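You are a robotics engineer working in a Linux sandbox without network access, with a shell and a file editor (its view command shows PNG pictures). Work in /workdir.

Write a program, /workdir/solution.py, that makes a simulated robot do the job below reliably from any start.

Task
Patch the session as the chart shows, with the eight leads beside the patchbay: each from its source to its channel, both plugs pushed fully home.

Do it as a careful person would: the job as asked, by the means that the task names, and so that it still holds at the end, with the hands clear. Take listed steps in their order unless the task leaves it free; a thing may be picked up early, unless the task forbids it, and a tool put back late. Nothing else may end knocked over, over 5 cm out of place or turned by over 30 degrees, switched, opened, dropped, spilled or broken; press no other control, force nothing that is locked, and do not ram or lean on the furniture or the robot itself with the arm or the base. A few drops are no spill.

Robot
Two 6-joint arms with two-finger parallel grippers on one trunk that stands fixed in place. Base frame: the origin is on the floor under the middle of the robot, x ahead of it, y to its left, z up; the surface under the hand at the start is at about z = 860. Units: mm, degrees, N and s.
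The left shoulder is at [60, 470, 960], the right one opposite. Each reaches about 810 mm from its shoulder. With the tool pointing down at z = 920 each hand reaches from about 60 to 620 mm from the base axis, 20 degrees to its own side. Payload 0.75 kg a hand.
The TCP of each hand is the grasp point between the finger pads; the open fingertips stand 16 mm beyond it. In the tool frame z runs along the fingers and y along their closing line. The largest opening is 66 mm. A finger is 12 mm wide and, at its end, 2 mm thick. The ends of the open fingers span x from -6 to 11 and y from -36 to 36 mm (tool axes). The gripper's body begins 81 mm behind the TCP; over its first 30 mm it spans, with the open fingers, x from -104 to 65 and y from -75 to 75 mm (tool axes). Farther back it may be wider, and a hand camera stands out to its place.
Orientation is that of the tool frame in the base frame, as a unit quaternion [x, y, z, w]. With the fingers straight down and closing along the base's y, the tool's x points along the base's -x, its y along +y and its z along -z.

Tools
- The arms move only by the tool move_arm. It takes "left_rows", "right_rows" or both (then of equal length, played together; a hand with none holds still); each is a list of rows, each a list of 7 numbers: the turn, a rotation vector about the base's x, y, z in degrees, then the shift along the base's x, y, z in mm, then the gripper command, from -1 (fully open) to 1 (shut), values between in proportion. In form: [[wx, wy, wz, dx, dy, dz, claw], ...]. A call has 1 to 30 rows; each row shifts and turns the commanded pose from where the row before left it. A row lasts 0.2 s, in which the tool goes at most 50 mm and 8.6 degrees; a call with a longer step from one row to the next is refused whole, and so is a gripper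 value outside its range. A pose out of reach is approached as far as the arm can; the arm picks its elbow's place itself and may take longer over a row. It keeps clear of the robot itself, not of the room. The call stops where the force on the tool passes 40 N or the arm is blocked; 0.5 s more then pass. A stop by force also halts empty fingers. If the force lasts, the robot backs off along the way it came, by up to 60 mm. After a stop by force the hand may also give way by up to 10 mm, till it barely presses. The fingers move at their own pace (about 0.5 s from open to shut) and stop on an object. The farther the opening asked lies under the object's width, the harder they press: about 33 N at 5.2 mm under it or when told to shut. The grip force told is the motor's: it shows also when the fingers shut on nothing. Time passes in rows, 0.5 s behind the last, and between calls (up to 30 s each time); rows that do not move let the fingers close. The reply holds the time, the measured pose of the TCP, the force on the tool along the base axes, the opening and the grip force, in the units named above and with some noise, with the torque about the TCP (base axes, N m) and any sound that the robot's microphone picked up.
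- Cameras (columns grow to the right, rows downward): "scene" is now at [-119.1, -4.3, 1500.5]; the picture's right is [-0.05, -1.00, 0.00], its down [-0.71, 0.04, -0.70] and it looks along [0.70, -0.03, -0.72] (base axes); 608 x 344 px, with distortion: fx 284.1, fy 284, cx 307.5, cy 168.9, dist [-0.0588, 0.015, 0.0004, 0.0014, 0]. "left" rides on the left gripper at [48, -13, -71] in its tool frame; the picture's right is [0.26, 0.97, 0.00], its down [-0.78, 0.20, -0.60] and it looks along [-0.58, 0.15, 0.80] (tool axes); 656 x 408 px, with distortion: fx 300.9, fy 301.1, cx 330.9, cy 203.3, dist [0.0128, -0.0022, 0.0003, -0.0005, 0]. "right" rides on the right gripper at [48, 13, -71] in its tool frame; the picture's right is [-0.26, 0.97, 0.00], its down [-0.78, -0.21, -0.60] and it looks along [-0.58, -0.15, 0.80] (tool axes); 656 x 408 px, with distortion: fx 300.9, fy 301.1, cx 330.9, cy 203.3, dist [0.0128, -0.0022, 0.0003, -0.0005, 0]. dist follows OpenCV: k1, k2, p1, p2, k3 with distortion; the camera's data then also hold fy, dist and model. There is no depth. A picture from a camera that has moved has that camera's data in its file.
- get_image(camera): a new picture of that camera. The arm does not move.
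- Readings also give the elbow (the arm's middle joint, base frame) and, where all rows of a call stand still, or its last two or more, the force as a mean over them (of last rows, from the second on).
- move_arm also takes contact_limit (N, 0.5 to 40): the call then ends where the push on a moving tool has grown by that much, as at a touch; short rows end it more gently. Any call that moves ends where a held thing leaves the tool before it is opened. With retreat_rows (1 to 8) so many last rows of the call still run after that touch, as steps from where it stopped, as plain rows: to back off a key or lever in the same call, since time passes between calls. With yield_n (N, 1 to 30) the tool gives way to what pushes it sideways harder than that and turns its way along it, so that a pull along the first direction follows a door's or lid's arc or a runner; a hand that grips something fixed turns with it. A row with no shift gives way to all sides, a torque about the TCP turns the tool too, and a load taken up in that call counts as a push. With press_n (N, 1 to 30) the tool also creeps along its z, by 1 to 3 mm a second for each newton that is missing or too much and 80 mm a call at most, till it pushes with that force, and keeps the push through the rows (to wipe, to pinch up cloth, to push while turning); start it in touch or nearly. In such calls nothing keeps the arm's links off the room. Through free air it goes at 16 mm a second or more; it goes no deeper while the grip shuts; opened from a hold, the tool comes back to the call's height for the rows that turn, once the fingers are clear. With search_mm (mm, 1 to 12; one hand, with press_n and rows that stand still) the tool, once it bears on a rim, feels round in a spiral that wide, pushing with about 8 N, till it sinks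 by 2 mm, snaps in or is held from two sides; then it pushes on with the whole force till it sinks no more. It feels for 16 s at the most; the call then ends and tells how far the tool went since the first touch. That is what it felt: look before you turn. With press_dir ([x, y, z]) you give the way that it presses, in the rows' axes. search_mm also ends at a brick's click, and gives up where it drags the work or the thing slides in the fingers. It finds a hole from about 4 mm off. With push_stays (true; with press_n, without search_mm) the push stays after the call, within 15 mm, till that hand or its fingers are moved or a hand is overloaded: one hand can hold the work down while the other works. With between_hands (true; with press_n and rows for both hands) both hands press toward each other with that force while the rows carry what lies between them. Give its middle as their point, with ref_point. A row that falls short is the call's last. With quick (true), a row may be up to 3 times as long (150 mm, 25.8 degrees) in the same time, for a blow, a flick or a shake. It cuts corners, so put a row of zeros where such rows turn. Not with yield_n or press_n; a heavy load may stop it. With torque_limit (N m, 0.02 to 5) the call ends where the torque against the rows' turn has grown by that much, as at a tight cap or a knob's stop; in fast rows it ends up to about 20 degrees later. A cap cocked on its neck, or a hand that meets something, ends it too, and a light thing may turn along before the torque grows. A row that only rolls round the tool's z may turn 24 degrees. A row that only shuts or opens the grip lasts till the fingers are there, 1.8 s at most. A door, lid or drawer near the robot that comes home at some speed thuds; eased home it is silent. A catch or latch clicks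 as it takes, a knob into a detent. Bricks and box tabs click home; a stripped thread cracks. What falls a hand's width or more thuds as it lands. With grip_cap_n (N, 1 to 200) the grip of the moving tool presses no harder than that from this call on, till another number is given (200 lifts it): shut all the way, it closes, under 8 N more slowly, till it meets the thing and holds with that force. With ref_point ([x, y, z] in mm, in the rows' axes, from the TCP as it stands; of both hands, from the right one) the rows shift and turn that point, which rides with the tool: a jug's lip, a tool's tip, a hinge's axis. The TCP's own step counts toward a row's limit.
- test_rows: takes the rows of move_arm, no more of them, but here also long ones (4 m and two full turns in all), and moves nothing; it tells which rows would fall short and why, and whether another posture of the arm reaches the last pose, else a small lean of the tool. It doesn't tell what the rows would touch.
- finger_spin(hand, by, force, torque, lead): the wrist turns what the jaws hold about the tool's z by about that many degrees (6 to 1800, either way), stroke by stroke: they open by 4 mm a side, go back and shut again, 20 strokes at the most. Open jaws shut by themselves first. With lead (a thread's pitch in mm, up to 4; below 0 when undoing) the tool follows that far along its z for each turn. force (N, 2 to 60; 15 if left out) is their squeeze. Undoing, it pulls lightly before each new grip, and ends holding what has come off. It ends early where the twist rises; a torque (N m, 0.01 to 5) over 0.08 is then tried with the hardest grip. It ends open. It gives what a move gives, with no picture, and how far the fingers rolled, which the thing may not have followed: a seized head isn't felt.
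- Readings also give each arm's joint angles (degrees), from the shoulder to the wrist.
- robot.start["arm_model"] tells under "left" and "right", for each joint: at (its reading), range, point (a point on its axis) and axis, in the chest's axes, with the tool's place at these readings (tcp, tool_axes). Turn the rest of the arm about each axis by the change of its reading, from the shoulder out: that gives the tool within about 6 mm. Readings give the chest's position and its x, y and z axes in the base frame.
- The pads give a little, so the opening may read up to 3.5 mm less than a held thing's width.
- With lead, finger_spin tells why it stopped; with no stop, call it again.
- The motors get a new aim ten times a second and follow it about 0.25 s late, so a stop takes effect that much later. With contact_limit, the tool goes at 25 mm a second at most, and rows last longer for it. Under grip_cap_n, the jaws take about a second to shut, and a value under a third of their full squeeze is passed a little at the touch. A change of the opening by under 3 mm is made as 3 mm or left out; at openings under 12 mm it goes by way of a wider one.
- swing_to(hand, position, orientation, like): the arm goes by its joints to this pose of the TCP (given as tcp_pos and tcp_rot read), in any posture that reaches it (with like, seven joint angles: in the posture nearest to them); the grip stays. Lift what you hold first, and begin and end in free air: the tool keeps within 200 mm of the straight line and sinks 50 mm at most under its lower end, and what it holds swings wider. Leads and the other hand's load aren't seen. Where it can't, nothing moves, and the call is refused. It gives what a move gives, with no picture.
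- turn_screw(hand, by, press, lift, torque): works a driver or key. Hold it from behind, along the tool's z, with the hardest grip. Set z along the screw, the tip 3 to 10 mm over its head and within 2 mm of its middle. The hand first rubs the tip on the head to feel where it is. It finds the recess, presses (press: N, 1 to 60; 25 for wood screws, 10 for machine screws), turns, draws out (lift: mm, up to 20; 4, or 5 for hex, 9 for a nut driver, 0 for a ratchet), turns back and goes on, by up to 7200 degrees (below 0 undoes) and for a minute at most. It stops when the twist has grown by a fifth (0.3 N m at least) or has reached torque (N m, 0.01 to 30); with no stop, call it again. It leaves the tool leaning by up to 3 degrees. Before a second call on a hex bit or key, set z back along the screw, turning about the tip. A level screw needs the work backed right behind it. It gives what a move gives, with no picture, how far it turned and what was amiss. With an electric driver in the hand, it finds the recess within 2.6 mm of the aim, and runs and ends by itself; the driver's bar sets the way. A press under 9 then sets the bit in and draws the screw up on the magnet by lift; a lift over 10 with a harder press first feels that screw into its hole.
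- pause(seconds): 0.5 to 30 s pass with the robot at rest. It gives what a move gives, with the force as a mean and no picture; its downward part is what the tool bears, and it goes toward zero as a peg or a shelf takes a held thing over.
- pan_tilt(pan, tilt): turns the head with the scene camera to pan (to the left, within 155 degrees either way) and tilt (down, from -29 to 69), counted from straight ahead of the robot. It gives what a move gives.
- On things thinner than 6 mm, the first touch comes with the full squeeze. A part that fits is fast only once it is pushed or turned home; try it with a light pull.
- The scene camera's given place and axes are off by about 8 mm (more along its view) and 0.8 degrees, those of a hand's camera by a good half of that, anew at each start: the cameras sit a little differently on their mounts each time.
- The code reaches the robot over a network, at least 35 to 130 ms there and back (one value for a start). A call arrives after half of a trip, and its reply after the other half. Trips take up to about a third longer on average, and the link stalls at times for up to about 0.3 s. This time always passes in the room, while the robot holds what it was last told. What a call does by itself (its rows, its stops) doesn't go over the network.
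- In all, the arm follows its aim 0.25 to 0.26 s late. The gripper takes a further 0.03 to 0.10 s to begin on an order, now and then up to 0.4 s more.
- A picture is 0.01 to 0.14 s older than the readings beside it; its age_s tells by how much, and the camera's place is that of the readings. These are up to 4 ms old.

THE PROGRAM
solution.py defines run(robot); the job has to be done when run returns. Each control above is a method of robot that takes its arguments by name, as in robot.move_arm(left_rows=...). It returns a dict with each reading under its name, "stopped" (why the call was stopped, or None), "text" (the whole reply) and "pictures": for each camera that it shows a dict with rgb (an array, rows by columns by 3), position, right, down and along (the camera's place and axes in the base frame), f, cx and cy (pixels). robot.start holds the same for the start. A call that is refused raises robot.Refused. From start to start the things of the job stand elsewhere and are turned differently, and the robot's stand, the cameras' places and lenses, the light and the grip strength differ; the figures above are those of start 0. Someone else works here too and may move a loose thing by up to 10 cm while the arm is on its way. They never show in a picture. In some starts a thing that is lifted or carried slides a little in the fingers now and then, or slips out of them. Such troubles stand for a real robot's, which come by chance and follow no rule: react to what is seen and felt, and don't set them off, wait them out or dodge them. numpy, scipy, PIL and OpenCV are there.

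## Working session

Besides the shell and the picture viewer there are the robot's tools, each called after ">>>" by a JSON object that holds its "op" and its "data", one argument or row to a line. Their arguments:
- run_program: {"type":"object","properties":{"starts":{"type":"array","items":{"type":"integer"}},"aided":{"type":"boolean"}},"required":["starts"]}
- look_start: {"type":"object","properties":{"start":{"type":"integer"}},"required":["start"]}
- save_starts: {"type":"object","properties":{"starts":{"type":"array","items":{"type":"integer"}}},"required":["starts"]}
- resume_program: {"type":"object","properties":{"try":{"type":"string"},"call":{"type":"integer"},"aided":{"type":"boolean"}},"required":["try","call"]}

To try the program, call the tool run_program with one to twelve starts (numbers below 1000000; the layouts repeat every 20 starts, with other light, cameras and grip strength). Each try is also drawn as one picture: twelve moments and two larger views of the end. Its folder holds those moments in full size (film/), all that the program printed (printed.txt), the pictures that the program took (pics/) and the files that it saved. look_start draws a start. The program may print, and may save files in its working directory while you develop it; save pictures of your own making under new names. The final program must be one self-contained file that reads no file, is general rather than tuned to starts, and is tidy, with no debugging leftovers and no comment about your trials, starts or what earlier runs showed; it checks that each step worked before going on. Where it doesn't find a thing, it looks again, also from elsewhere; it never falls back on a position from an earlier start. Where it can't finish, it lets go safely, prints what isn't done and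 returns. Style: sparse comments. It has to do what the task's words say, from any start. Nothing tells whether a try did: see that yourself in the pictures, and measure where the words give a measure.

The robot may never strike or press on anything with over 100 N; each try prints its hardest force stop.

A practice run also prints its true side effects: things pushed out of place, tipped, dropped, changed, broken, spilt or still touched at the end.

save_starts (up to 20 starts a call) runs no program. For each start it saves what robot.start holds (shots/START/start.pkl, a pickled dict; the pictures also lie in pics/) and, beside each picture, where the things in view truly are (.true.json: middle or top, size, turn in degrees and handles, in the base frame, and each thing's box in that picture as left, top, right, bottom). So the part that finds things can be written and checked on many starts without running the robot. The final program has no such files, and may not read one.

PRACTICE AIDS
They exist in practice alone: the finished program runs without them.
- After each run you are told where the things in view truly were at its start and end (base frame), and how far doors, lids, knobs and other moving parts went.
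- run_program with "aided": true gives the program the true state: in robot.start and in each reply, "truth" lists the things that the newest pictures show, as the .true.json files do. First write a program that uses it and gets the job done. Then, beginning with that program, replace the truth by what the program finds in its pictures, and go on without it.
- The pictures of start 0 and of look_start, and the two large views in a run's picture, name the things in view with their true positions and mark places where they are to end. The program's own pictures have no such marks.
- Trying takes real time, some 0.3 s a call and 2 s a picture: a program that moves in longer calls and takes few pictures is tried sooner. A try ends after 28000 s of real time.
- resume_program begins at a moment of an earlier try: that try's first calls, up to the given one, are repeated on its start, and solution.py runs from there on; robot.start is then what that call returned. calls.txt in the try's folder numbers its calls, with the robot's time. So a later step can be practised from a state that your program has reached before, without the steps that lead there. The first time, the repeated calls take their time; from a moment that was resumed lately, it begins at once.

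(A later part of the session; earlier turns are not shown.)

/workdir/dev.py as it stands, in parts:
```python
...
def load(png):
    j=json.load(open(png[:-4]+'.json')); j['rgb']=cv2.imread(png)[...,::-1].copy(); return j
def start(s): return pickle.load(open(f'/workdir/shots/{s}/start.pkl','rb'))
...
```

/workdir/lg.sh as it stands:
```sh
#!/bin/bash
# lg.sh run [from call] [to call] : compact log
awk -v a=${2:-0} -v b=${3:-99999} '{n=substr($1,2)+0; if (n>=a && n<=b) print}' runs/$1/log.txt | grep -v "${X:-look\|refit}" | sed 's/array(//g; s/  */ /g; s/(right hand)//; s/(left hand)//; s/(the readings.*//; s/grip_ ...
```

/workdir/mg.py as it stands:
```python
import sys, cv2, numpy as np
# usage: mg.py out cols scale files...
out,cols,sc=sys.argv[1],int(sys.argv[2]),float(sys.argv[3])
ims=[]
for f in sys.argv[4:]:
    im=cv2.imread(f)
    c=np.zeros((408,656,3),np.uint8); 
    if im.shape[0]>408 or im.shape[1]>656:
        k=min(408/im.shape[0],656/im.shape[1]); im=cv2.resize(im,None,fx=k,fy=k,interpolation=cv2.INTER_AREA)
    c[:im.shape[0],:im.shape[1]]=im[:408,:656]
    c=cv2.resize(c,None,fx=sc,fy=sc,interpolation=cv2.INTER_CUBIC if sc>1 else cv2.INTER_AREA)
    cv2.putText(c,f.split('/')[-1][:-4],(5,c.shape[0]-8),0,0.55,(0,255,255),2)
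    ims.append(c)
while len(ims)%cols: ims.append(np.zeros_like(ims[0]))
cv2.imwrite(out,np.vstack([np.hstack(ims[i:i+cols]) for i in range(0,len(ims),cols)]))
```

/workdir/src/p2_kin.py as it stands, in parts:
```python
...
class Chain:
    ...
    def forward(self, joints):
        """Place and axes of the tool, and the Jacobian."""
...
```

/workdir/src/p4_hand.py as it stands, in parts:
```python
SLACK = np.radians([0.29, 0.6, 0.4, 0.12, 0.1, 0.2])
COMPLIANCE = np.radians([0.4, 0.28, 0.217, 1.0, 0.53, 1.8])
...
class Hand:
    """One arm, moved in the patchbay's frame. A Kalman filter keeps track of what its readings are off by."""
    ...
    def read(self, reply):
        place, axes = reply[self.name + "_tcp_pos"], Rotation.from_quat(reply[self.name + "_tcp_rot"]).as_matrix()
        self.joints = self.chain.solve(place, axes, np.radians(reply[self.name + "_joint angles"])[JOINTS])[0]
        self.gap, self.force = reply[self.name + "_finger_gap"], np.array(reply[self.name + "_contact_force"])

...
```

View /workdir/runs/014_start0/film.png

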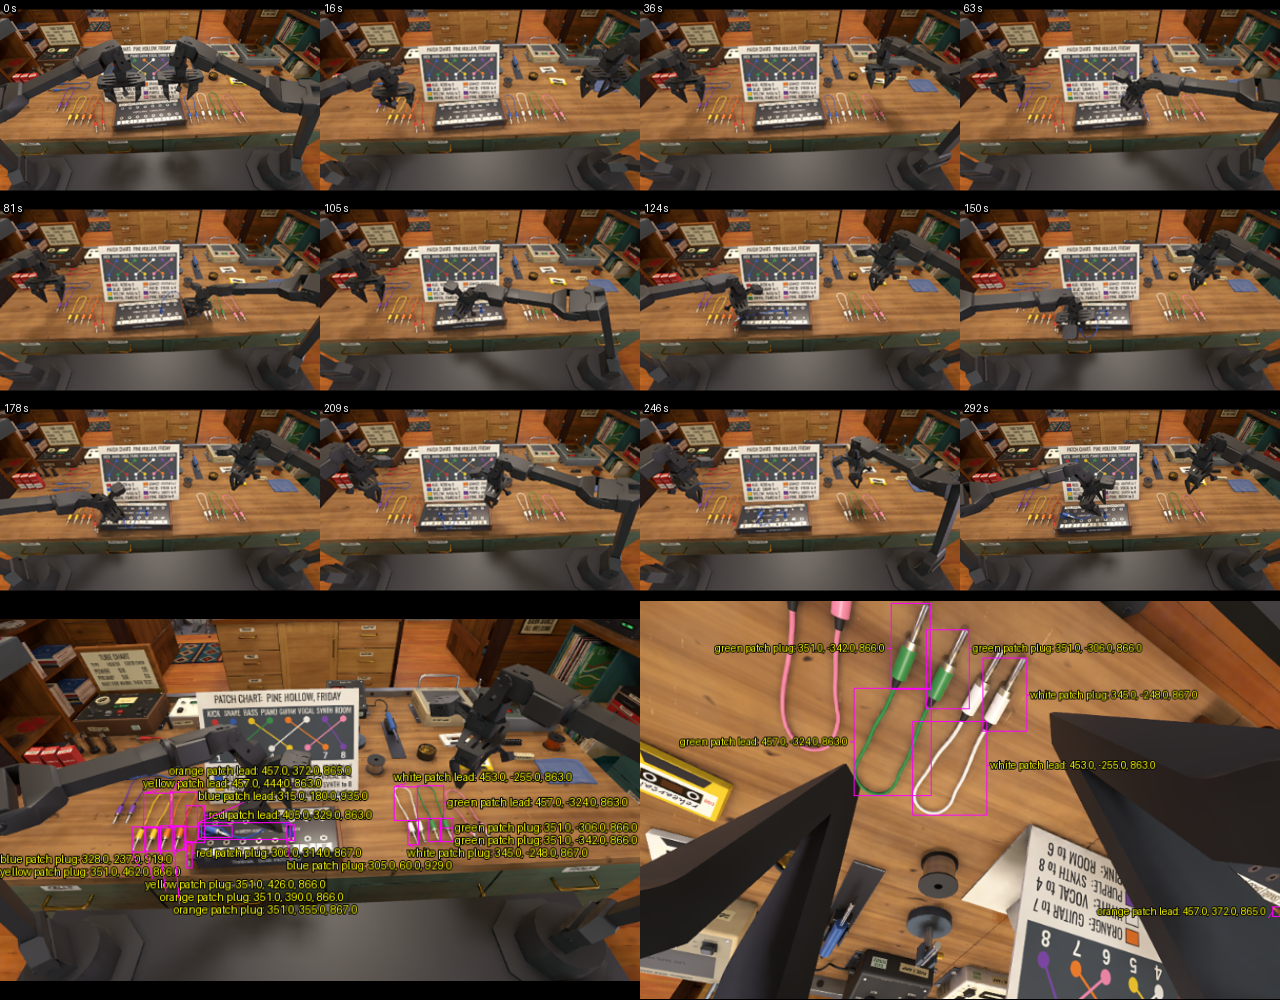

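```bash
cd /workdir && X="look\|refit\|mv.*gap [2-6][0-9]\|tight" W=150 ./lg.sh 014_start7 21 175
```

```text
[21 34] plugs green [([ -17., -397., -43.]), -175, 0, 0.48)]
[21 34] plugs pink [([ -19., -453., -43.]), 167, 0, 0.51), ([ -28., -488., -43.]), 167, 0, 0.5)]
[21 34] order (red, orange, yellow, purple, blue, white, green, pink) {1: [s1, s2, s3, c1, c2, c3, c4], -1: [s1, s2, s3, s4, s5, s6, s7, s8, c1, c2, c
[21 34] == point
[23 39] plugs red [([-19., 245., -43.]), 170, 0, 0.6), ([-25., 209., -43.]), 170, 0, 0.6)]
[23 39] grasp 9.2 13.26 30 [90. 10.]
[25 42] plugs red [([-20., 245., -43.]), 170, 0, 0.57), ([-26., 209., -43.]), 170, 0, 0.55)]
[25 42] grasp 9.2 10.05 30 [81. 13.4]
[26 45] picked at [ 4.1 1.3 16.4]
[27 46] mv l 1 [291.8 57. 885. ] F [ 5.4 -3.9 9.4] gap 11.8 33.0 
[28 48] mv l 3 [297. 62.1 949.6] F [-0.5 -0.1 -6.1] gap 11.9 33.0 
[29 48] held [ 4.6 0.4 16.2] angle 80.38 side 0.03 q 0.55 tip [-68.5 221.6 19.8] [([-34, 240, -42], 89), ([-38, 211, 23], 90)]
[29 48] == point red {} set()
[29 48] route [((S, 1), (S, 1)), ((C, 3), (C, 3))]
[29 48] pivot 0.74 19.59 30 [ -0. 168.4 -37.5] 26.0
[30 52] mv l 19 [306.4 78.1 918.7] F [ 2.8 -1.7 3.2] gap 11.9 33.0 
[31 55] mv l 9 {cap: 10} [312.1 53.6 931.4] F [ 6.9 -12.1 0.8] gap 12.5 8.5 
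[32 56] mv l 5 {cap: 200} [310.3 64.3 975.1] F [-0.3 0.5 -5.4] gap 11.8 33.0 
[33 56] held [ 2.1 0.5 17.4] angle 35.57 side 0.6 q 0.6 tip [ 1.2 183.1 5.1] [([-51, 242, -41], 82), ([-4, 204, 37], 33)]
[34 62] mv l 23 [334.8 -7.4 999.3] F [ 5.8 -9.8 1.7] gap 11.8 33.4 
[35 62] held [ 1.5 0.6 18.7] angle 39.11 side -0.42 q 0.51 tip [ 24.5 138.2 20.6] [([-22, 196, -41], 82), ([22, 131, 59], 3)]
[36 64] mv l 2 [337.8 -3.4 989.6] F [ 8.4 -11.3 -0.5] gap 11.8 32.9 
[37 64] T (S, 1) tip [ 1.3 1.4 11.5] lean [-0.2 -0.2] ([341.0, -15.0, 959.0], 5)
[38 65] mv l 1 [336. -3.3 982.8] F [ 1.4 -2.2 4. ] gap 11.8 33.0 
[39 65] T (S, 1) tip [-0.7 0.4 4.6] lean [-0.2 -0.8] ([339.0, -16.0, 952.0], 6)
[40 66] mv l 2 [336.7 -4.7 969.3] F [2.4 0.1 4. ] gap 11.8 32.9 
[41 66] T (S, 1) tip [-0.3 -0.1 -8.8] lean [-0.2 -0.1] ([340.0, -16.0, 939.0], 4)
[42 68] mv l 2 [338.1 -5.4 959.9] F [ 0.5 -4.3 11. ] gap 11.8 32.7 
[43 68] T (S, 1) tip [ 1.1 -1.2 -17.9] lean [-0.2 -0.1] ([340.0, -17.0, 930.0], 2)
[44 69] mv l 2 [338.8 -5.7 951.4] F [ 5. -10.7 17.8] gap 11.8 33.0 
[45 69] T (S, 1) tip [ 1.4 -1.6 -29. ] lean [-0.4 -0.1] ([341.0, -18.0, 920.0], 1)
[46 70] mv l 2 [338.8 -5.6 944.7] F [ 5.9 -11.2 26.2] gap 11.6 32.9 snap 
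[47 70] T (S, 1) tip [ 1.5 -1.8 -33.3] lean [-0.3 -0.3] ([341.0, -18.0, 916.0], 1)
[48 72] mv l 2 [338.7 -5.4 945.1] F [ 6.5 -13. -3.5] gap 11.6 32.9 
[51 74] standing red (S, 1) [ 0.2 -0.5 -1.2] [-1.1 -0.3] q 0.43 ([341.0, -18.0, 916.0], 1)
[51 74] == point red {(S, 1): red} {(S, 1)}
[53 77] plugs red [([ -4., 194., -41.]), 159, -5, 0.55)]
[53 77] grasp 14.16 10.59 22 [100. 24.8]
[55 80] plugs red [([ -4., 194., -40.]), 159, -8, 0.53)]
[55 80] grasp 13.88 10.84 22 [100. 26.5]
[56 83] picked at [ 3.3 -0.5 13.4]
[57 84] mv l 1 [311.8 48.7 884.7] F [-4.6 6.8 3.5] gap 12.5 33.0 
[58 85] mv l 3 [304.2 65.4 947.3] F [-0.7 0.5 -5.9] gap 12.5 32.9 
[59 85] held [ 3.7 0.4 14.1] angle 99.73 side -0.22 q 0.58 tip [-54.9 228.1 13.9] [([-28, 212, 22], 83), ([24, 128, 8], 1)]
[59 85] == point red {(S, 1): red} {(S, 1)}
[59 85] route [((S, 1), (S, 1)), ((C, 3), (C, 3))]
[59 85] pivot 1.74 9.85 30 [-56.1 168.7 -37.5] 26.0
[60 91] mv l 21 [270.6 71.9 911.5] F [ 1.2 -2.1 2.6] gap 12.5 33.3 
[61 93] mv l 11 {cap: 10} [266.4 52. 928.3] F [ 6.1 -12.2 -0.2] gap 12.6 7.6 
[62 95] mv l 5 {cap: 200} [268.7 62.2 973. ] F [-1. -0.5 -6.2] gap 11.8 33.5 
[63 95] held [ 2.9 0.5 13.3] angle 31.58 side 0.35 q 0.66 tip [-50. 183.8 5.7] [([-49, 202, 39], 30), ([24, 128, 8], 0)]
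[64 100] mv l 21 [276.6 -84.5 993.2] F [-3.3 9.1 -0.4] gap 11.8 33.5 
[65 100] held [ 2.7 0.4 13.4] angle 31.74 side -0.23 q 0.57 tip [-32.7 61.5 16.9] [([-38, 57, 56], 3), ([24, 128, 8], 0)]
[66 101] mv l 1 [278. -86.5 985.7] F [ 7.6 -15.6 1.2] gap 11.8 33.0 
[67 101] T (C, 3) tip [ 1.1 -1.4 9.7] lean [ 0.1 -0.2] ([280.0, -93.0, 957.0], 2)
[68 103] mv l 1 [278.5 -85.5 979.9] F [ 7.1 -14.8 0.6] gap 11.8 32.9 
[69 103] T (C, 3) tip [ 0.5 -0.2 3.3] lean [-0.1 -0.3] ([279.0, -91.0, 950.0], 2)
[70 104] mv l 2 [277. -84.5 972.7] F [-0.9 4.8 3.2] gap 11.8 33.6 
[71 104] T (C, 3) tip [-0.2 0.2 -3.2] lean [-0.1 -0.4] ([279.0, -91.0, 944.0], 2)
[72 106] mv l 1 [277.4 -85.2 966.3] F [ 1.2 -2.3 3.6] gap 11.8 32.6 
[73 106] T (C, 3) tip [-0.4 -0.1 -9.9] lean [-0.2 -0.2] ([279.0, -92.0, 937.0], 2)
[74 107] mv l 2 [278. -85.8 957.5] F [ 1.5 -4.9 12. ] gap 11.8 32.9 
[75 107] T (C, 3) tip [ 0. -0.8 -18.4] lean [-0.1 -0.3] ([279.0, -92.0, 929.0], 2)
[76 108] mv l 2 [278.6 -86.3 944. ] F [ 4.2 -11.1 21.1] gap 11.8 32.7 snap 
[77 108] T (C, 3) tip [ 0.5 -1.1 -32. ] lean [-0.2 -0.1] ([279.0, -92.0, 916.0], 1)
[78 110] mv l 2 [278.7 -86. 944.3] F [ 4.1 -9.9 -3.4] gap 11.8 32.5 
[81 112] standing red (C, 3) [-0.2 -0.3 -0.8] [-1. 0.1] q 0.5 ([279.0, -93.0, 916.0], 1)
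[81 112] == point red {(S, 1): red, (C, 3): red} {(S, 1), (C, 3)}
[81 112] grasp 6.88 15.34 30 [81. 9.]
[83 116] plugs orange [([ -9., 335., -43.]), -169, 0, 0.58), ([ -2., 300., -43.]), -169, 0, 0.56)]
[83 116] grasp 6.88 15.09 30 [81. 9.]
[84 119] picked at [ 5.2 -1.2 10.4]
[85 120] mv l 1 [315.9 150.4 878.9] F [-1.3 4.4 8.1] gap 11.8 32.6 
[86 122] mv l 4 [320.4 152. 949. ] F [-1.1 0.7 -6.8] gap 11.8 33.2 
[87 122] held [ 4.5 0.5 11.9] angle 80.13 side 0.35 q 0.58 tip [-46. 294.9 25.3] [([-30, 348, -41], 90), ([-14, 298, 29], 90)]
[87 122] == point orange {(S, 1): red, (C, 3): red} {(S, 1), (C, 3)}
[87 122] route [((C, 2), (C, 7)), ((C, 4), (S, 5))]
[87 122] pivot 1.65 19.75 30 [-30.3 168.4 -37.5] 26.0
[88 126] mv l 15 [278.3 80.7 911.3] F [ 1.8 -2.1 3.1] gap 11.8 33.1 
[89 128] mv l 9 {cap: 10} [280.6 55. 926.2] F [ 6.6 -11.6 0.9] gap 12.6 10.2 
[90 130] mv l 5 {cap: 200} [279.5 65.7 969.6] F [-1.9 0.3 -6.1] gap 11.8 33.4 
[91 130] held [ 2.9 0.4 11.1] angle 34.45 side 0.6 q 0.68 tip [-30.3 183.5 6. ] [([-171, 331, -62], 72), ([-36, 205, 38], 32)]
[92 136] mv l 26 [276.8 -49.1 996.9] F [ 0.6 -2.2 4.1] gap 11.8 33.4 
[93 136] held [ 2.7 0.4 11.2] angle 35.18 side 0.02 q 0.55 tip [-33.3 97.8 23.2] [([-134, 196, -51], 50), ([-38, 93, 62], 2)]
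[94 138] mv l 2 [280.5 -46.5 979.9] F [ 7.6 -13.9 0.1] gap 11.8 33.1 
[95 138] T (C, 2) tip [1.4 1.3 6.3] lean [-0.1 0.3] ([281.0, -53.0, 953.0], 2)
[96 139] mv l 1 [279.2 -46.9 976.7] F [ 4.7 -6.5 2.6] gap 11.8 32.9 
[97 139] T (C, 2) tip [0.3 0.2 3.1] lean [ 0.1 -0.1] ([280.0, -53.0, 950.0], 2)
[98 140] mv l 2 [279. -46.7 968.1] F [-0.7 0.5 3. ] gap 11.8 33.4 
[99 140] T (C, 2) tip [-0.3 0. -5.3] lean [ 0.1 -0.4] ([279.0, -53.0, 942.0], 3)
[100 142] mv l 3 [279.4 -46.7 960.4] F [-1.9 -0.4 10.6] gap 11.8 33.0 
[101 142] T (C, 2) tip [ -0. -0.3 -13.2] lean [ 0.2 -0.6] ([279.0, -53.0, 934.0], 3)
[102 143] mv l 1 [279.1 -47. 960.4] F [-2.3 8. -4.8] gap 11.8 32.9 
[105 145] standing orange (C, 2) [-1. -0.7 17.5] [1. 0.3] q 0.51 ([279.0, -55.0, 934.0], 1)
[105 145] == point orange {(S, 1): red, (C, 3): red, (C, 2): orange} {(S, 1), (C, 3)}
[125 171] standing orange (C, 2) [-0.8 -1.3 17. ] [0.6 0.9] q 0.51 ([279.0, -55.0, 934.0], 1)
[126 172] picked at [ 2.2 -0.5 8.4]
[127 174] mv l 1 [280.1 -51.8 959. ] F [-2.9 6.7 0.6] gap 11.8 33.2 
[128 175] mv l 2 [278.1 -51.4 993.2] F [ 0.5 0.7 -6.3] gap 11.8 33.2 
[129 175] held [3. 0.5 9.6] angle 31.02 side -0.87 q 0.53 tip [-31.4 95.3 20.6] [([-134, 195, -50], 49), ([-37, 92, 60], 1)]
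[130 181] mv l 27 [301.8 253.4 991.2] F [ 1.2 -1.1 3.9] gap 11.8 33.1 
[131 181] held [3. 0.6 9.6] angle 31.04 side -0.63 q 0.62 tip [ -9.2 400. 21.1] [([36, 381, -35], 73), ([-15, 397, 59], 4)]
[131 181] == point orange {(S, 1): red, (C, 3): red} {(S, 1), (C, 3)}
[131 181] route [((C, 2), (C, 7)), ((C, 4), (S, 5))]
[132 184] mv l 12 [279. -49.1 991.4] F [ 0.8 -1. 3.7] gap 11.8 33.3 
[133 184] held [3.1 0.5 9.4] angle 30.77 side -0.8 q 0.5 tip [-30.2 95.5 18.3] [([26, 271, -40], 82), ([-36, 93, 57], 3)]
[134 186] mv l 1 [279.6 -48.8 983.2] F [ 1.3 -1.7 4.3] gap 11.8 32.7 
[135 186] T (C, 2) tip [0.4 0.5 9.9] lean [-0.8 -0.3] ([280.0, -53.0, 957.0], 3)
[136 187] mv l 1 [279.8 -49.3 975.7] F [ 1.5 -2.5 4. ] gap 11.8 33.3 
[137 187] T (C, 2) tip [0.4 0.4 2.8] lean [-0.8 -0.3] ([280.0, -53.0, 950.0], 3)
[138 188] mv l 2 [279.1 -49.9 964.6] F [ 1.7 -1.7 4.4] gap 11.8 33.5 
[139 188] T (C, 2) tip [-0.2 -0.5 -8.1] lean [-0.4 -0.3] ([279.0, -53.0, 939.0], 3)
[140 190] mv l 2 [279.6 -50.2 954.8] F [ 0.7 -2.6 10.9] gap 11.8 33.2 
[141 190] T (C, 2) tip [ 0.2 -1. -17.7] lean [-0.3 -0.4] ([280.0, -54.0, 930.0], 2)
[142 191] mv l 1 [279.7 -50.2 954.9] F [-0.6 0.2 -0.3] gap 11.8 33.1 
[145 193] standing orange (C, 2) [-0.9 0.2 13.7] [ 1. -0.9] q 0.5 ([280.0, -54.0, 930.0], 1)
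[145 193] == point orange {(S, 1): red, (C, 3): red, (C, 2): orange} {(S, 1), (C, 3)}
[147 196] plugs orange [([ 29., 262., -39.]), 85, -9, 0.57)]
[147 196] grasp 5.82 10.58 30 [65. 16.1]
[149 199] plugs orange [([ 29., 262., -40.]), 85, -9, 0.6)]
[149 199] grasp 5.83 11.16 30 [65. 16.4]
[150 202] picked at [12.5 4.1 17.1]
[151 203] mv l 1 [333. 96.8 882.6] F [ 1.9 -10.3 11.4] gap 11.8 33.3 
[152 204] mv l 3 [330.9 89.4 944.5] F [ 0.3 0.3 -6.2] gap 11.8 32.8 
[153 204] held [13.9 0. 17.1] angle 67.54 side 0.36 q 0.49 tip [ 29.5 305.8 17.1] [([21, 266, 22], 83), ([-36, 91, 22], 1)]
[153 204] == point orange {(S, 1): red, (C, 3): red, (C, 2): orange} {(S, 1), (C, 3)}
[153 204] route [((C, 2), (C, 7)), ((C, 4), (S, 5))]
[153 204] pivot 1.43 19.46 30 [ -0.3 168.4 -37.5] 26.0
[154 211] mv l 28 [309.1 93.5 922.2] F [ 1.7 -1.3 3.3] gap 11.8 33.0 
[155 214] mv l 10 {cap: 10} [311.6 61.5 932.1] F [ 8. -11.5 0.2] gap 12.6 9.7 
[156 215] mv l 5 {cap: 200} [309.5 73.6 975.6] F [-1.3 -0.4 -5.2] gap 11.8 32.7 
[157 215] held [ 8.8 0.7 23.6] angle 36.5 side 2.06 q 0.59 tip [ -1.9 184.8 0.3] [([-6, 206, 32], 35), ([-36, 91, 22], 1)]
[158 217] mv l 2 [ 310.5 72.7 1002.6] F [-1.7 0.7 -5.8] gap 11.8 32.9 
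[159 222] mv l 23 [299.8 95.7 928.1] F [ 1.5 -2.1 3.5] gap 11.8 32.7 
[161 224] TROUBLE the plug has to be gripped anew
[162 225] == point orange {(S, 1): red, (C, 3): red, (C, 2): orange} {(S, 1), (C, 3)}
[164 227] plugs orange [([-31., 241., -41.]), -175, -5, 0.5)]
[164 227] grasp 6.1 14.15 30 [73. 11.8]
[166 232] plugs orange [([-33., 240., -41.]), -175, -5, 0.59)]
[166 232] grasp 6.11 15.51 30 [73. 12.1]
[167 235] picked at [ 5.6 -1.1 8.8]
[168 236] mv l 1 [285. 90.2 879.7] F [ 5.8 -6.1 10.1] gap 12.4 32.8 
[169 238] mv l 4 [291.7 92.3 948.6] F [-0.5 0.2 -5.8] gap 12.2 32.5 
[170 238] held [19.3 -0.3 14. ] angle 77.07 side -2.94 q 0.48 tip [-89.5 234.6 25.9] [([-57, 236, 29], 89), ([-36, 90, 22], 1)]
[170 238] == point orange {(S, 1): red, (C, 3): red, (C, 2): orange} {(S, 1), (C, 3)}
[170 238] route [((C, 2), (C, 7)), ((C, 4), (S, 5))]
[170 238] pivot 1.4 24.84 30 [-27.4 168.5 -37.5] 26.0
[171 242] mv l 16 [277.2 93.6 918.5] F [ 1.7 -1.6 3.5] gap 12.1 32.9 
[172 244] mv l 9 {cap: 10} [281.4 71.6 931. ] F [ 6.1 -8.7 2.4] gap 12.5 10.5 
[173 246] mv l 5 {cap: 200} [279.4 81. 973.1] F [-0.3 -0.5 -7.3] gap 11.8 33.0 
[174 246] held [15. 0.2 18.7] angle 41.75 side 0.58 q 0.6 tip [-29.8 181.4 6. ] [([-35, 206, 34], 41), ([-36, 91, 22], 1)]
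[174 246] pivot 1.46 27.07 30 [-30.5 169. -38.2] 20.0
[175 248] mv l 4 [279.5 86.9 931.4] F [ 1.6 -1.7 2.9] gap 11.8 33.3 
```

```bash
cd /workdir && X="look\|refit\|mv\|tight\|T (\|point\|route" W=150 ./lg.sh 014_start7 176 400; grep -h "stopped" runs/014_start7/log.txt | cut -c1-200
```

```text
[178 252] held [12.2 0.4 21.9] angle 28.54 side -0.23 q 0.63 tip [-29.8 184.7 4.5] [([-35, 202, 39], 26), ([-36, 91, 22], 1)]
[182 261] TROUBLE the plug has to be gripped anew
[185 263] plugs orange [([-19., 259., -43.]), 160, 0, 0.48)]
[185 263] grasp 6.9 16.0 30 [90. 0.]
[187 268] plugs orange [([-21., 258., -43.]), 159, 0, 0.53)]
[187 268] grasp 6.88 11.19 30 [81. 9.]
[188 271] picked at [ 4.7 -0.4 10.1]
[191 274] held [ 3.4 0.7 13.1] angle 76.77 side 0.7 q 0.54 tip [-61. 275.2 20. ] [([-32, 258, 28], 90), ([-36, 90, 22], 1)]
[191 274] pivot 1.56 14.27 30 [-30.6 168.4 -37.5] 26.0
[195 283] held [2.9 0.3 9.8] angle 32.93 side -0.15 q 0.66 tip [-28. 182.6 8.6] [([-33, 202, 41], 31), ([-36, 90, 22], 1)]
[197 288] held [2.8 0.4 9.8] angle 33.55 side -0.54 q 0.52 tip [-30.1 23.1 0.9] [([-35, 16, 40], 4), ([-36, 90, 22], 1)]
[213 299] standing orange (C, 4) [ 1. -1. 13.] [-1.5 1.4] q 0.48 ([279.0, -131.0, 930.0], 1)
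[217 305] standing orange (C, 4) [ 0.5 -0.4 13.7] [-1.3 0.5] q 0.45 ([279.0, -131.0, 930.0], 1)
[218 307] picked at [3.3 0.6 7.8]
[221 309] held [ 3.6 -0.4 10.6] angle 28.06 side 0.21 q 0.53 tip [-26.4 20.4 22.2] [([-23, 19, 60], 4), ([-28, 95, 21], 1)]
[223 312] held [ 3.3 -0.3 10.9] angle 28.43 side -0.26 q 0.49 tip [ 29.6 -18.5 23.5] [([34, -18, 61], 2), ([-28, 94, 21], 1)]
[239 323] standing orange (S, 5) [0.3 0.3 2.9] [-1.1 -0.7] q 0.18 ([338.0, -170.0, 916.0], 1)
[241 326] standing orange (C, 2) [ 0.5 -0.8 13.3] [-0.3 0.5] q 0.5 ([280.0, -55.0, 930.0], 1)
[242 328] picked at [4.9 0.6 9.8]
[245 330] held [ 4.4 -0.7 12.3] angle 29.28 side 0.93 q 0.52 tip [-25.3 93.4 18.5] [([36, -18, 8], 0), ([-23, 92, 59], 3)]
[247 332] held [ 4.4 -0.4 12.2] angle 29.1 side 1.22 q 0.5 tip [-34.7 -92.2 30. ] [([36, -18, 8], 0), ([-27, -94, 69], 3)]
[263 344] standing orange (C, 7) [ 0. -0.2 -0.7] [-0.5 -0.3] q 0.46 ([276.0, -245.0, 916.0], 1)
[263 344] grasp 6.88 15.58 30 [81. 9.]
[267 350] plugs yellow [([ -3., 378., -43.]), -179, 0, 0.6), ([ -4., 411., -43.]), -179, 0, 0.59)]
[267 350] grasp 6.88 12.8 30 [81. 9.]
[268 353] picked at [ 4.5 -0.6 10.3]
[271 356] held [ 4.2 0.4 11.4] angle 80.34 side 0.13 q 0.57 tip [-47.5 379.6 27.2] [([-21, 423, -42], 90), ([-13, 375, 29], 91)]
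[271 356] pivot 2.6 19.59 30 [-30.1 168.4 -37.5] 26.0
[275 364] held [ 3.1 0.3 10.5] angle 33.79 side 0.73 q 0.66 tip [-29.4 183. 7.4] [([-35, 427, -42], 90), ([-34, 202, 39], 32)]
[277 370] held [ 2.3 0.6 11.7] angle 37.27 side -0.36 q 0.52 tip [25.9 61.9 5.4] [([30, 227, -29], 59), ([22, 53, 43], 4)]
[293 383] standing yellow (S, 3) [-0.2 -0.7 -0.9] [-1.1 0.5] q 0.33 ([339.0, -94.0, 916.0], 1)
[295 386] plugs yellow [([ 36., 221., -21.]), 106, -33, 0.6)]
[295 386] grasp 4.81 18.31 30 [55. 2.4]
[297 388] plugs yellow [([ 37., 220., -24.]), 106, -28, 0.6)]
[297 388] grasp 4.87 14.17 30 [55. 6.5]
[298 392] picked at [ 2.9 -0. 9.1]
[301 394] held [4.2 0.1 5.9] angle 52.63 side -0.62 q 0.56 tip [ 25.8 261.4 5.4] [([30, 225, 24], 59), ([24, 51, 7], 1)]
[301 394] pivot 1.52 17.25 30 [ 0.5 168.6 -37.8] 26.0
[305 404] held [4.7 0.2 5.4] angle 32.13 side 0.47 q 0.63 tip [ -0.1 181.5 4.9] [([-4, 200, 37], 30), ([24, 51, 7], 0)]
[307 410] held [4.4 0.4 5.5] angle 32.85 side -0.04 q 0.58 tip [-29.5 23.7 19.7] [([-35, 16, 57], 2), ([24, 51, 7], 0)]
[317 417] standing yellow (C, 4) [ 0.5 -0.2 12.4] [-0.5 -0.2] q 0.5 ([279.0, -131.0, 929.0], 1)
[321 424] standing yellow (C, 4) [ 0.7 0.2 12.1] [-1. -0.8] q 0.53 ([279.0, -131.0, 929.0], 1)
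[322 425] picked at [ 7. 0.5 10.9]
[323 431] TROUBLE the fingers missed the plug
[346 458] standing yellow (S, 3) [-0.4 -0.2 0. ] [ 0.2 -0.7] q 0.44 ([339.0, -94.0, 916.0], 0)
[347 460] picked at [1.8 0.2 8. ]
[350 462] held [2.2 0.5 9.5] angle 29.95 side -0.37 q 0.55 tip [30.1 56.6 1.8] [([-37, 15, 19], 1), ([23, 52, 40], 1)]
[352 469] held [ 1.7 0.8 19.9] angle 129.18 side 0.66 q 0.38 tip [-45.8 428.4 73.8] [([-31, 98, 20], 2), ([-21, 401, 70], 104)]
[352 469] pivot 16.7 -2.96 0 [-56.9 168.6 -24. ] 26.0
[354 476] TROUBLE the arm was stopped
[355 477] pivot 15.46 -2.96 0 [-56.9 168.6 -24. ] 26.0
[357 480] TROUBLE the arm was stopped
[357 480] Traceback (most recent call last):
[357 480] real 2983.34
[354 476] mv l 13 {'grip_cap_n': 10} [275.7  76.7 924. ] F [  4.7 -16.4   3.7] gap 12.4 7.8 stopped in row 3 (left hand): the force on the tool passed its limit at 40 N (the readings are from after th
[354 476] TROUBLE the arm was stopped
[357 480] mv l 13 {'grip_cap_n': 10} [272.9  75.8 924.7] F [  4.6 -16.2   4.7] gap 12.4 8.2 stopped in row 3 (left hand): the force on the tool passed its limit at 40 N (the readings are from after th
[357 480] TROUBLE the arm was stopped
    raise Trouble("the arm was stopped")
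<run_path>.Trouble: the arm was stopped
```

```bash
cd /workdir && for s in 1 8; do echo; X="look\|refit\|mv\|tight\|T (\|point\|route" W=150 ./lg.sh 014_start$s 22 400; done
```

```text
[23 40] plugs blue [([ 49., -209., -43.]), -161, 0, 0.55), ([ 60., -243., -43.]), -161, 0, 0.55)]
[23 40] grasp 10.15 9.36 30 [110. 20.]
[25 43] plugs blue [([ 58., -240., -43.]), -163, 0, 0.53), ([ 47., -207., -43.]), -161, 0, 0.5)]
[25 43] grasp 11.92 10.97 22 [110. 20.]
[26 45] picked at [ 2.7 1.2 11. ]
[29 48] held [ 0.4 -0.4 15.8] angle 109.22 side 0.69 q 0.4 tip [ -7.2 -228. 22.9] [([23, -217, 26], 90), ([46, -246, -44], 90)]
[29 48] pivot 2.17 7.56 30 [ 0.6 -168.4 -25.5] 26.0
[33 57] held [ 0.3 -0.4 11.6] angle 31.39 side 0.52 q 0.6 tip [ 2. -185.3 23.2] [([-1, -206, 56], 30), ([-117, -251, -53], 50)]
[35 63] held [ 0.6 -0.3 11. ] angle 31.69 side 1.22 q 0.54 tip [-33.5 -60.1 23.4] [([-35, -59, 61], 2), ([-124, -221, -55], 56)]
[47 72] standing blue (C, 6) [ 0.4 -0.3 13.6] [-1. 0.7] q 0.46 ([280.0, -84.0, 930.0], 1)
[53 77] plugs blue [([-33., -74., 49.]), 86, -83, 0.45)]
[53 77] grasp 2.38 14.22 30 [28. 20.8]
[55 83] TROUBLE a plug is not where it was
[59 91] plugs blue [([-33., -75., 49.]), 86, -83, 0.45)]
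[59 91] grasp 2.4 14.17 30 [28. 21.2]
[61 97] TROUBLE a plug is not where it was
[65 104] plugs blue [([-33., -74., 49.]), 85, -83, 0.44)]
[65 104] grasp 2.38 14.6 30 [28. 20.9]
[67 111] TROUBLE a plug is not where it was
[71 118] plugs blue [([-33., -74., 49.]), 84, -83, 0.45)]
[71 118] grasp 2.39 14.87 30 [28. 20.9]
[73 124] TROUBLE a plug is not where it was
[77 132] plugs blue [([-33., -74., 49.]), 88, -83, 0.44)]
[77 132] grasp 2.38 13.63 30 [28. 20.8]
[79 138] TROUBLE a plug is not where it was
[79 138] Traceback (most recent call last):
[79 138] real 615.39

[23 40] plugs blue [([ -25., -258., -43.]), -173, 0, 0.63), ([ -30., -222., -43.]), -173, 0, 0.59)]
[23 40] grasp 6.88 15.47 30 [81. 9.]
[25 43] plugs blue [([ -25., -258., -43.]), -174, 0, 0.68), ([ -29., -222., -43.]), -174, 0, 0.66)]
[25 43] grasp 6.88 15.22 30 [81. 9.]
[26 46] picked at [ 6.3 0.4 10.9]
[29 48] held [ 6.4 -0.2 11.7] angle 80.34 side 0.05 q 0.61 tip [ -71.2 -224.4 25.6] [([-37, -223, 29], 90), ([-40, -264, -41], 90)]
[29 48] pivot 1.18 20.87 30 [ -30. -168.4 -37.5] 26.0
[33 57] held [ 4.6 -0.2 12.4] angle 39.49 side -0.52 q 0.57 tip [ -27.8 -178.8 10.7] [([-33, -208, 41], 38), ([-73, -224, -40], 82)]
[33 57] pivot 1.25 18.13 30 [ -30.5 -169.1 -38.3] 20.0
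[37 62] held [ 4. -0.2 12.9] angle 31.31 side -0.62 q 0.53 tip [ -27.4 -180.4 9.4] [([-32, -205, 43], 30), ([-73, -224, -40], 82)]
[39 68] held [ 4.5 -0.2 12.6] angle 31.71 side -0.14 q 0.52 tip [-38.5 -61.6 17.4] [([-38, -64, 55], 2), ([-52, -191, -41], 83)]
[53 78] standing blue (C, 6) [-0.3 -0.5 9.9] [0.4 0. ] q 0.46 ([418.0, -29.0, 926.0], 1)
[55 81] plugs blue [([ -41., -188., -39.]), -179, -9, 0.43)]
[55 81] grasp 17.74 4.25 22 [90. 21.9]
[57 84] plugs blue [([ -40., -187., -40.]), -179, -8, 0.59)]
[57 84] grasp 18.95 3.49 22 [90. 21.4]
[58 87] picked at [ 8.4 2.7 18.6]
[61 89] held [ 7.1 -0.3 17.3] angle 89.2 side 0.86 q 0.53 tip [ -93.9 -203.3 14.6] [([-30, -61, 18], 1), ([-60, -207, 25], 83)]
[61 89] pivot 1.49 18.73 30 [ -29.2 -168.4 -37.5] 26.0
[65 98] held [ 4.6 -0.3 18. ] angle 40.18 side -0.55 q 0.6 tip [ -26.9 -181.2 9. ] [([-30, -61, 18], 1), ([-29, -212, 38], 39)]
[65 98] pivot 1.62 21.26 30 [ -30.5 -169.1 -38.3] 20.0
[69 104] held [ 2.7 -0.4 19.7] angle 28.53 side 0.18 q 0.57 tip [ -31. -183.4 6.2] [([-29, -61, 18], 1), ([-33, -208, 41], 27)]
[73 113] TROUBLE the plug has to be gripped anew
[76 115] plugs blue [([ -8., -233., -43.]), -157, 0, 0.62)]
[76 115] grasp 6.9 16.0 30 [90. 0.]
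[78 118] plugs blue [([ -8., -232., -43.]), -158, 0, 0.67)]
[78 118] grasp 6.9 16.0 30 [90. 0.]
[79 120] picked at [3.9 2.2 9.9]
[82 123] held [ 4. -0.2 8.9] angle 86.48 side 0.4 q 0.56 tip [ -55.2 -253.9 25.4] [([-29, -61, 18], 0), ([-21, -245, 29], 87)]
[82 123] pivot 1.62 15.14 30 [ 0.3 -168.4 -37.5] 26.0
[86 132] held [ 3.8 -0.1 8.3] angle 41.87 side -0.43 q 0.59 tip [ 1.8 -180.5 11.9] [([-29, -61, 19], 1), ([0, -213, 40], 41)]
[86 132] pivot 1.65 15.84 30 [ -0.4 -169. -38.2] 20.0
[90 138] held [ 3.6 -0.2 9.1] angle 24.97 side -1.1 q 0.59 tip [ 2. -181.7 4.8] [([-29, -61, 19], 1), ([1, -204, 40], 24)]
[92 144] held [ 4. -0.1 8.6] angle 25.05 side -0.79 q 0.5 tip [-33.3 19.3 24.4] [([-30, -59, 19], 1), ([-32, 18, 63], 1)]
[108 155] standing blue (C, 4) [-1.2 -0.3 11.2] [ 1.9 -0. ] q 0.51 ([419.0, 48.0, 927.0], 1)
[112 162] standing blue (C, 4) [-0.6 0. 10.3] [ 0.9 -0.9] q 0.45 ([419.0, 48.0, 927.0], 1)
[113 164] picked at [ 5.1 -5.3 6.2]
[116 166] held [ 6.5 0.6 11.5] angle 17.78 side -0.1 q 0.28 tip [-17.6 12.1 8.9] [([-35, -62, 17], 1), ([-27, 16, 48], 2)]
[118 167] held [ 7. 0.4 11. ] angle 16.08 side 0.33 q 0.27 tip [-23.7 27.8 28.4] [([-34, -62, 17], 0), ([-35, 32, 66], 2)]
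[120 169] held [ 6.9 0.4 10.6] angle 17.34 side 0.04 q 0.33 tip [-34.5 43.7 45.8] [([-34, -62, 17], 0), ([-44, 48, 83], 2)]
[124 176] TROUBLE the plug cant be seen in the fingers
[131 182] plugs blue [([-78., 251., -39.]), 24, -9, 0.51)]
[131 182] grasp 5.81 18.33 30 [65. 16.1]
[133 186] plugs blue [([-76., 250., -38.]), 24, -10, 0.52)]
[133 186] grasp 5.74 19.65 30 [65. 14.6]
[134 189] picked at [ 7.8 -2.4 13. ]
[137 191] held [ 8.8 0.1 10.7] angle 68.82 side -0.24 q 0.45 tip [-34. 266.8 25.4] [([-55, 6, 17], 1), ([-69, 247, 27], 84)]
[137 191] pivot 1.6 24.75 30 [-63.4 133.2 -37.5] 26.0
[141 198] held [ 6.4 0.3 12.7] angle 29.69 side -0.45 q 0.57 tip [-85.3 132.2 4. ] [([-55, 6, 17], 0), ([-106, 128, 34], 28)]
[143 203] held [ 6.1 0.3 13.5] angle 30.06 side -0.34 q 0.53 tip [-28.2 135.4 21.7] [([-55, 6, 17], 0), ([-28, 128, 57], 2)]
[162 215] TROUBLE the plug doesnt enter
[165 217] held [ 5.9 0.3 13.9] angle 31.06 side -0.52 q 0.45 tip [-27.8 134.6 26.9] [([-55, 7, 18], 0), ([-29, 130, 60], 1)]
[184 230] TROUBLE the plug doesnt enter
[187 232] held [ 6.1 0. 12.2] angle 40.67 side -0.78 q 0.45 tip [-37.8 136.8 21. ] [([-54, 7, 18], 0), ([-36, 130, 53], 5)]
[206 245] TROUBLE the plug doesnt enter
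[206 245] Traceback (most recent call last):
[206 245] real 1490.72
```

```bash
cd /workdir && ls runs/014_start1/film runs/014_start7/film; X=refit ./lg.sh 014_start1 26 36; python3 mg.py v/a.png 2 1 runs/014_start1/film/04* runs/014_start1/film/05* runs/014_start1/film/06* runs/014_start1/im/0033_r.png runs/014_start0/im/0081_l.png runs/014_start8/im/0116_l.png
```

```text
runs/014_start1/film:
00_0s.png
01_10s.png
02_27s.png
03_35s.png
04_45s.png
05_63s.png
06_74s.png
07_89s.png
08_103s.png
09_111s.png
10_124s.png
11_138s.png

runs/014_start7/film:
00_0s.png
01_25s.png
02_52s.png
03_80s.png
04_105s.png
05_136s.png
06_161s.png
07_202s.png
08_250s.png
09_312s.png
10_391s.png
11_480s.png
[26 45] mv r 7 [ 346.9 -240.5 878.2] F [-1.2 0. 5.8] gap 22.1 0.1 
[26 45] picked at [ 2.7 1.2 11. ]
[27 46] mv r 1 [ 347. -240.3 878.2] F [-4.4 -0.8 5.2] gap 11.8 32.7 
[28 48] mv r 4 [ 335.3 -244. 947.7] F [ 0.7 0.4 -5.4] gap 11.8 32.9 
[29 48] look r [ 35.3 -213.8 38.9] marks (7, 0) reach 13.0 moved [ 1.2 -1.6 0.2]
[29 48] held [ 0.4 -0.4 15.8] angle 109.22 side 0.69 q 0.4 tip [ -7.2 -228. 22.9] [([23, -217, 26], 90), ([46, -246, -44], 90)]
[29 48] == point blue {} set()
[29 48] route [((C, 6), (S, 2)), ((C, 1), (C, 1))]
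[29 48] pivot 2.17 7.56 30 [ 0.6 -168.4 -25.5] 26.0
[30 53] mv r 20 [ 300.5 -246.9 919.9] F [ 1.6 -0.1 3.2] gap 11.8 33.3 
[30 53] tight [-4. -2. 8. 13. 21. 23. 27. 25. 24. 26. 28. 30. 32.]
[31 56] mv r 12 {cap: 10} [ 304.7 -230. 942.3] F [ 5.8 5.4 -0.2] gap 12.5 9.5 
[32 57] mv r 5 {cap: 200} [ 303.2 -240.4 985.4] F [ 0.2 1.1 -6.6] gap 11.8 33.2 
[33 57] held [ 0.3 -0.4 11.6] angle 31.39 side 0.52 q 0.6 tip [ 2. -185.3 23.2] [([-1, -206, 56], 30), ([-117, -251, -53], 50)]
[34 63] mv r 23 [276. -90.1 990.8] F [0.5 0. 4. ] gap 11.8 32.9 
[35 63] look r [-32.8 -62.7 83.2] marks (21, 18) reach 13.0 moved [ 1.6 -0.6 1.8]
[35 63] held [ 0.6 -0.3 11. ] angle 31.69 side 1.22 q 0.54 tip [-33.5 -60.1 23.4] [([-35, -59, 61], 2), ([-124, -221, -55], 56)]
[36 64] mv r 2 [277.1 -90.2 978.1] F [ 5.7 8.5 -0.7] gap 11.8 33.0 
```

View /workdir/v/a.png

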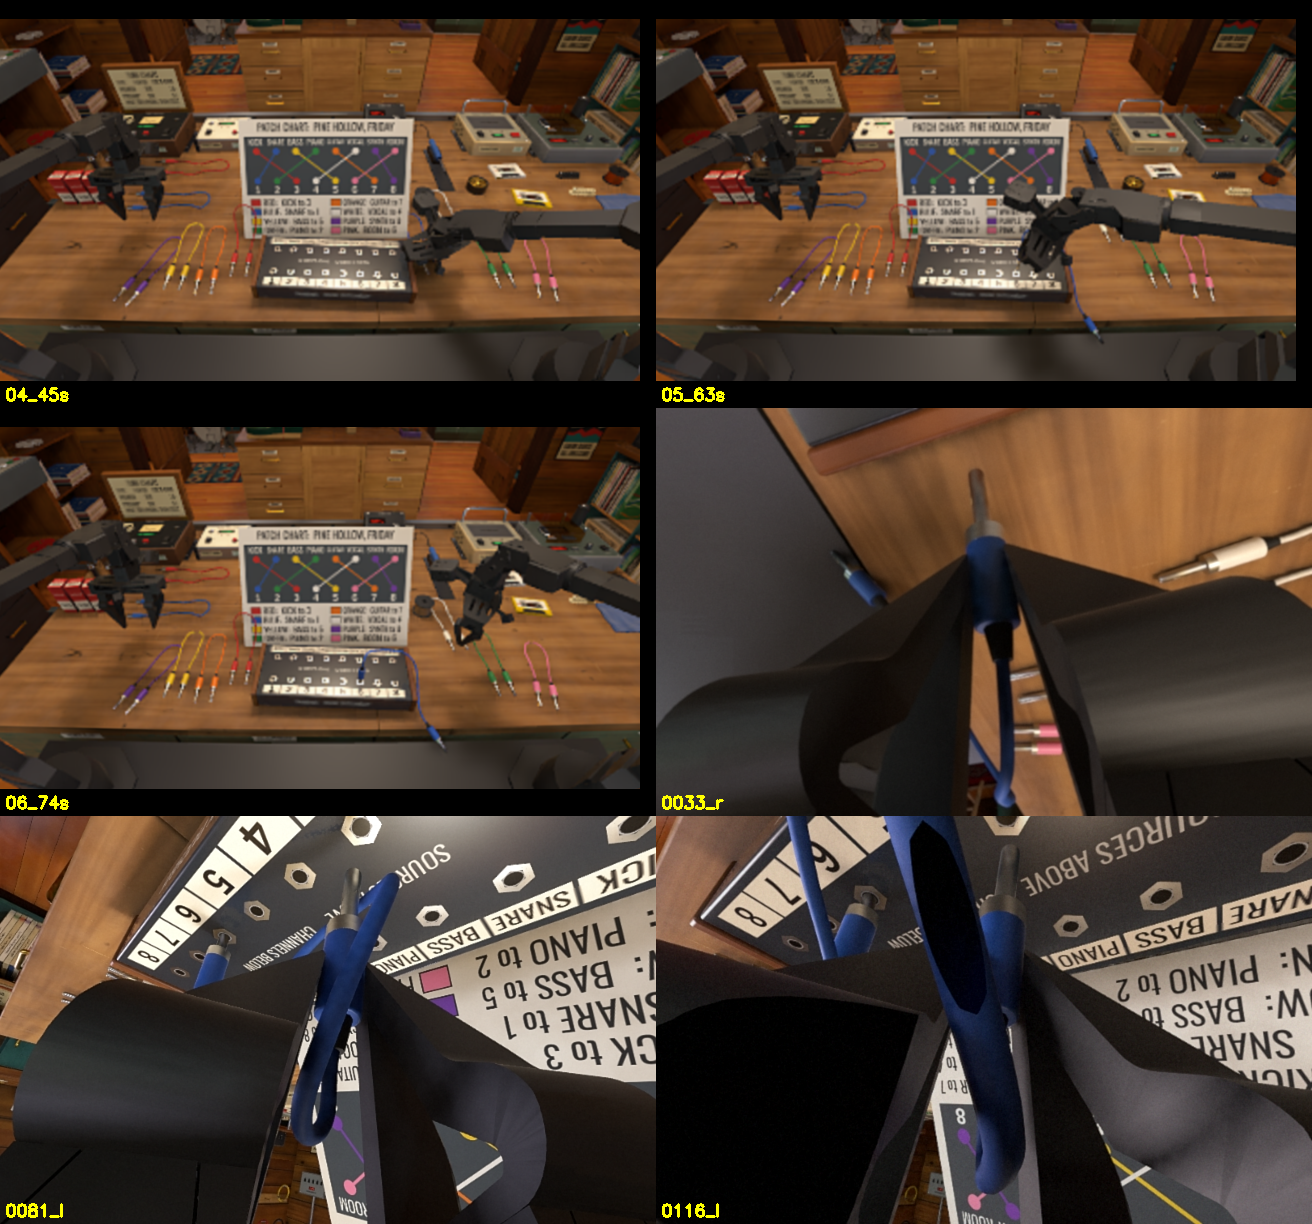

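```bash
cd /workdir && X=refit ./lg.sh 014_start7 318 326; X=refit ./lg.sh 014_start0 188 195; cat > t22.py <<'E'
from dev import *
for run in ('014_start0','014_start1','014_start7','014_start8'):
    st=pickle.load(open(f'runs/{run}/start.pkl','rb')); C=pickle.load(open(f'runs/{run}/calls.pkl','rb'))
    class Rb: start=st
    for name in ('left','right'):
        h=Hand(Rb,name); rows=[]
        for n,k,kw,r in C:
            if k!='move_arm' or name+'_rows' not in kw: continue
            q0=h.joints; h.read(r); J=h.chain.forward(h.joints)[2]
            tau=J[:3].T@np.array(r[name+'_contact_force'])/1000+J[3:].T@np.array(r[name+'_torque'])
            if r[name+'_finger_gap']>40 or n<22: rows.append(np.r_[tau,h.joints-q0])
        rows=np.array(rows); T=rows[:,:6]
        print(run,name,len(T),'first5',np.abs(T[:5]).max(0),np.median(np.abs(T[:5]),0),'all',np.percentile(np.abs(T),75,0),'slack',np.degrees(COMPLIANCE)*np.percentile(np.abs(T),75,0))
print(np.degrees(SLACK))
E
python3 t22.py
```

```text
[318 419] mv l 3 [ 240.3 -110.3 1061.5] F [-4.3 21.6 -8.3] gap 23.8 0.1 
[319 421] mv l 7 [ 261.4 198.8 1092.3] F [ 5.3 -7.6 4.5] gap 23.8 0.0 
[320 424] mv r 10 [ 262.2 -144. 994.8] F [1.8 0. 5. ] gap 29.8 0.1 
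[321 424] look r [-40.9 -1.7 80.6] marks (12, 18) reach 10.0 moved [0. 0.4 0.5]
[321 424] standing yellow (C, 4) [ 0.7 0.2 12.1] [-1. -0.8] q 0.53 ([279.0, -131.0, 929.0], 1)
[322 425] mv r 4 [ 274.1 -122.6 959.7] F [-1.3 0.6 6.9] gap 29.8 0.2 
[322 425] picked at [ 7. 0.5 10.9]
[323 431] mv r 1 [ 274.2 -122.3 958.7] F [-1.3 -1.1 3.3] gap 13.6 33.3 
[323 431] TROUBLE the fingers missed the plug
[324 432] mv r 1 {cap: 200} [ 274. -122.1 958.4] F [-0.6 1.8 3.8] gap 25.6 0.0 
[325 433] mv r 2 [ 267.4 -135.9 1002.2] F [ 0.2 -0.5 -5.3] gap 25.6 0.0 
[325 433] == point yellow {(S, 1): red, (C, 3): red, (S, 5): orange, (C, 7): orange, (S, 3): yellow} {(S, 3), (S, 5), (C, 7), (S, 1), (C, 3)}
[326 434] mv r 3 [ 263.3 -146.4 1063.5] F [ 0.5 0.2 -6.6] gap 25.6 0.0 
[188 223] look l [ 58.1 344.6 103.4] marks (4, 6) reach 10.0 moved [ 0.7 2. -1.1]
[189 226] mv l 11 [297.7 188.5 993.4] F [1.1 0.4 4. ] gap 29.9 0.0 
[190 226] look l [-43.8 149.6 84.7] marks (19, 30) reach 10.0 moved [ 1.3 -1.2 1. ]
[190 226] standing blue (C, 1) [ 0.6 -0.3 -1.1] [-1.5 0.7] q 0.4 ([314.0, 170.0, 916.0], 1)
[191 228] mv l 5 [311.7 172.1 938.1] F [-6.3 4.2 0.1] gap 29.9 0.0 
[191 228] picked at [2.4 0.7 9.7]
[192 234] mv l 1 [314.1 173.5 938.1] F [-4.9 5.4 -0.4] gap 13.3 33.3 
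[193 235] mv l 2 [307.2 173.5 972.1] F [-0.9 -1.4 -5.1] gap 13.7 32.8 pop 
[193 235] TROUBLE the plug has slipped out
[194 236] mv l 1 {cap: 200} [311.8 174.3 979. ] F [ 1.1 -1.3 -4.3] gap 26.3 0.0 
[195 237] mv l 2 [305.6 181.9 999.4] F [ 0.8 -0.1 -5.6] gap 26.3 0.1 
[195 237] == point blue {} set()
014_start0 left 19 first5 [0.52 1.16 3.22 0.34 1.68 0.14] [0.16 0.42 2.68 0.06 1.38 0.13] all [0.36 1.03 3.17 0.28 1.95 0.13] slack [0.15 0.29 0.69 0.28 1.03 0.23]
014_start0 right 27 first5 [0.47 0.84 3.75 0.52 2.6  0.11] [0.2  0.51 3.24 0.22 2.08 0.1 ] all [0.28 0.9  3.49 0.22 2.39 0.12] slack [0.11 0.25 0.76 0.22 1.27 0.21]
014_start1 left 5 first5 [0.35 1.03 3.45 0.32 2.17 0.17] [0.17 0.59 3.07 0.22 1.52 0.14] all [0.19 0.83 3.09 0.32 1.78 0.15] slack [0.08 0.23 0.67 0.32 0.94 0.27]
014_start1 right 23 first5 [0.5  0.76 2.8  0.43 1.63 0.14] [0.22 0.23 2.43 0.12 1.51 0.13] all [0.28 0.85 2.79 0.27 1.65 0.13] slack [0.11 0.24 0.6  0.27 0.88 0.23]
014_start7 left 31 first5 [0.37 2.2  4.14 0.38 4.08 0.16] [0.18 1.15 3.51 0.09 1.86 0.12] all [0.38 1.85 4.17 0.18 2.97 0.13] slack [0.15 0.52 0.91 0.18 1.57 0.23]
014_start7 right 13 first5 [0.4  1.07 3.04 0.4  1.58 0.11] [0.27 0.63 2.16 0.26 0.93 0.1 ] all [0.35 0.93 2.88 0.27 1.59 0.09] slack [0.14 0.26 0.63 0.27 0.84 0.17]
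014_start8 left 9 first5 [0.42 1.14 3.91 0.34 2.4  0.12] [0.09 0.38 3.1  0.04 2.08 0.11] all [0.4  1.14 3.75 0.17 2.4  0.11] slack [0.16 0.32 0.81 0.17 1.27 0.19]
014_start8 right 11 first5 [0.8  2.14 3.66 0.19 3.37 0.1 ] [0.6  0.3  3.   0.06 1.77 0.08] all [0.5  1.15 3.38 0.14 2.38 0.09] slack [0.2  0.32 0.73 0.14 1.26 0.16]
[0.29 0.6  0.4  0.12 0.1  0.2 ]
```

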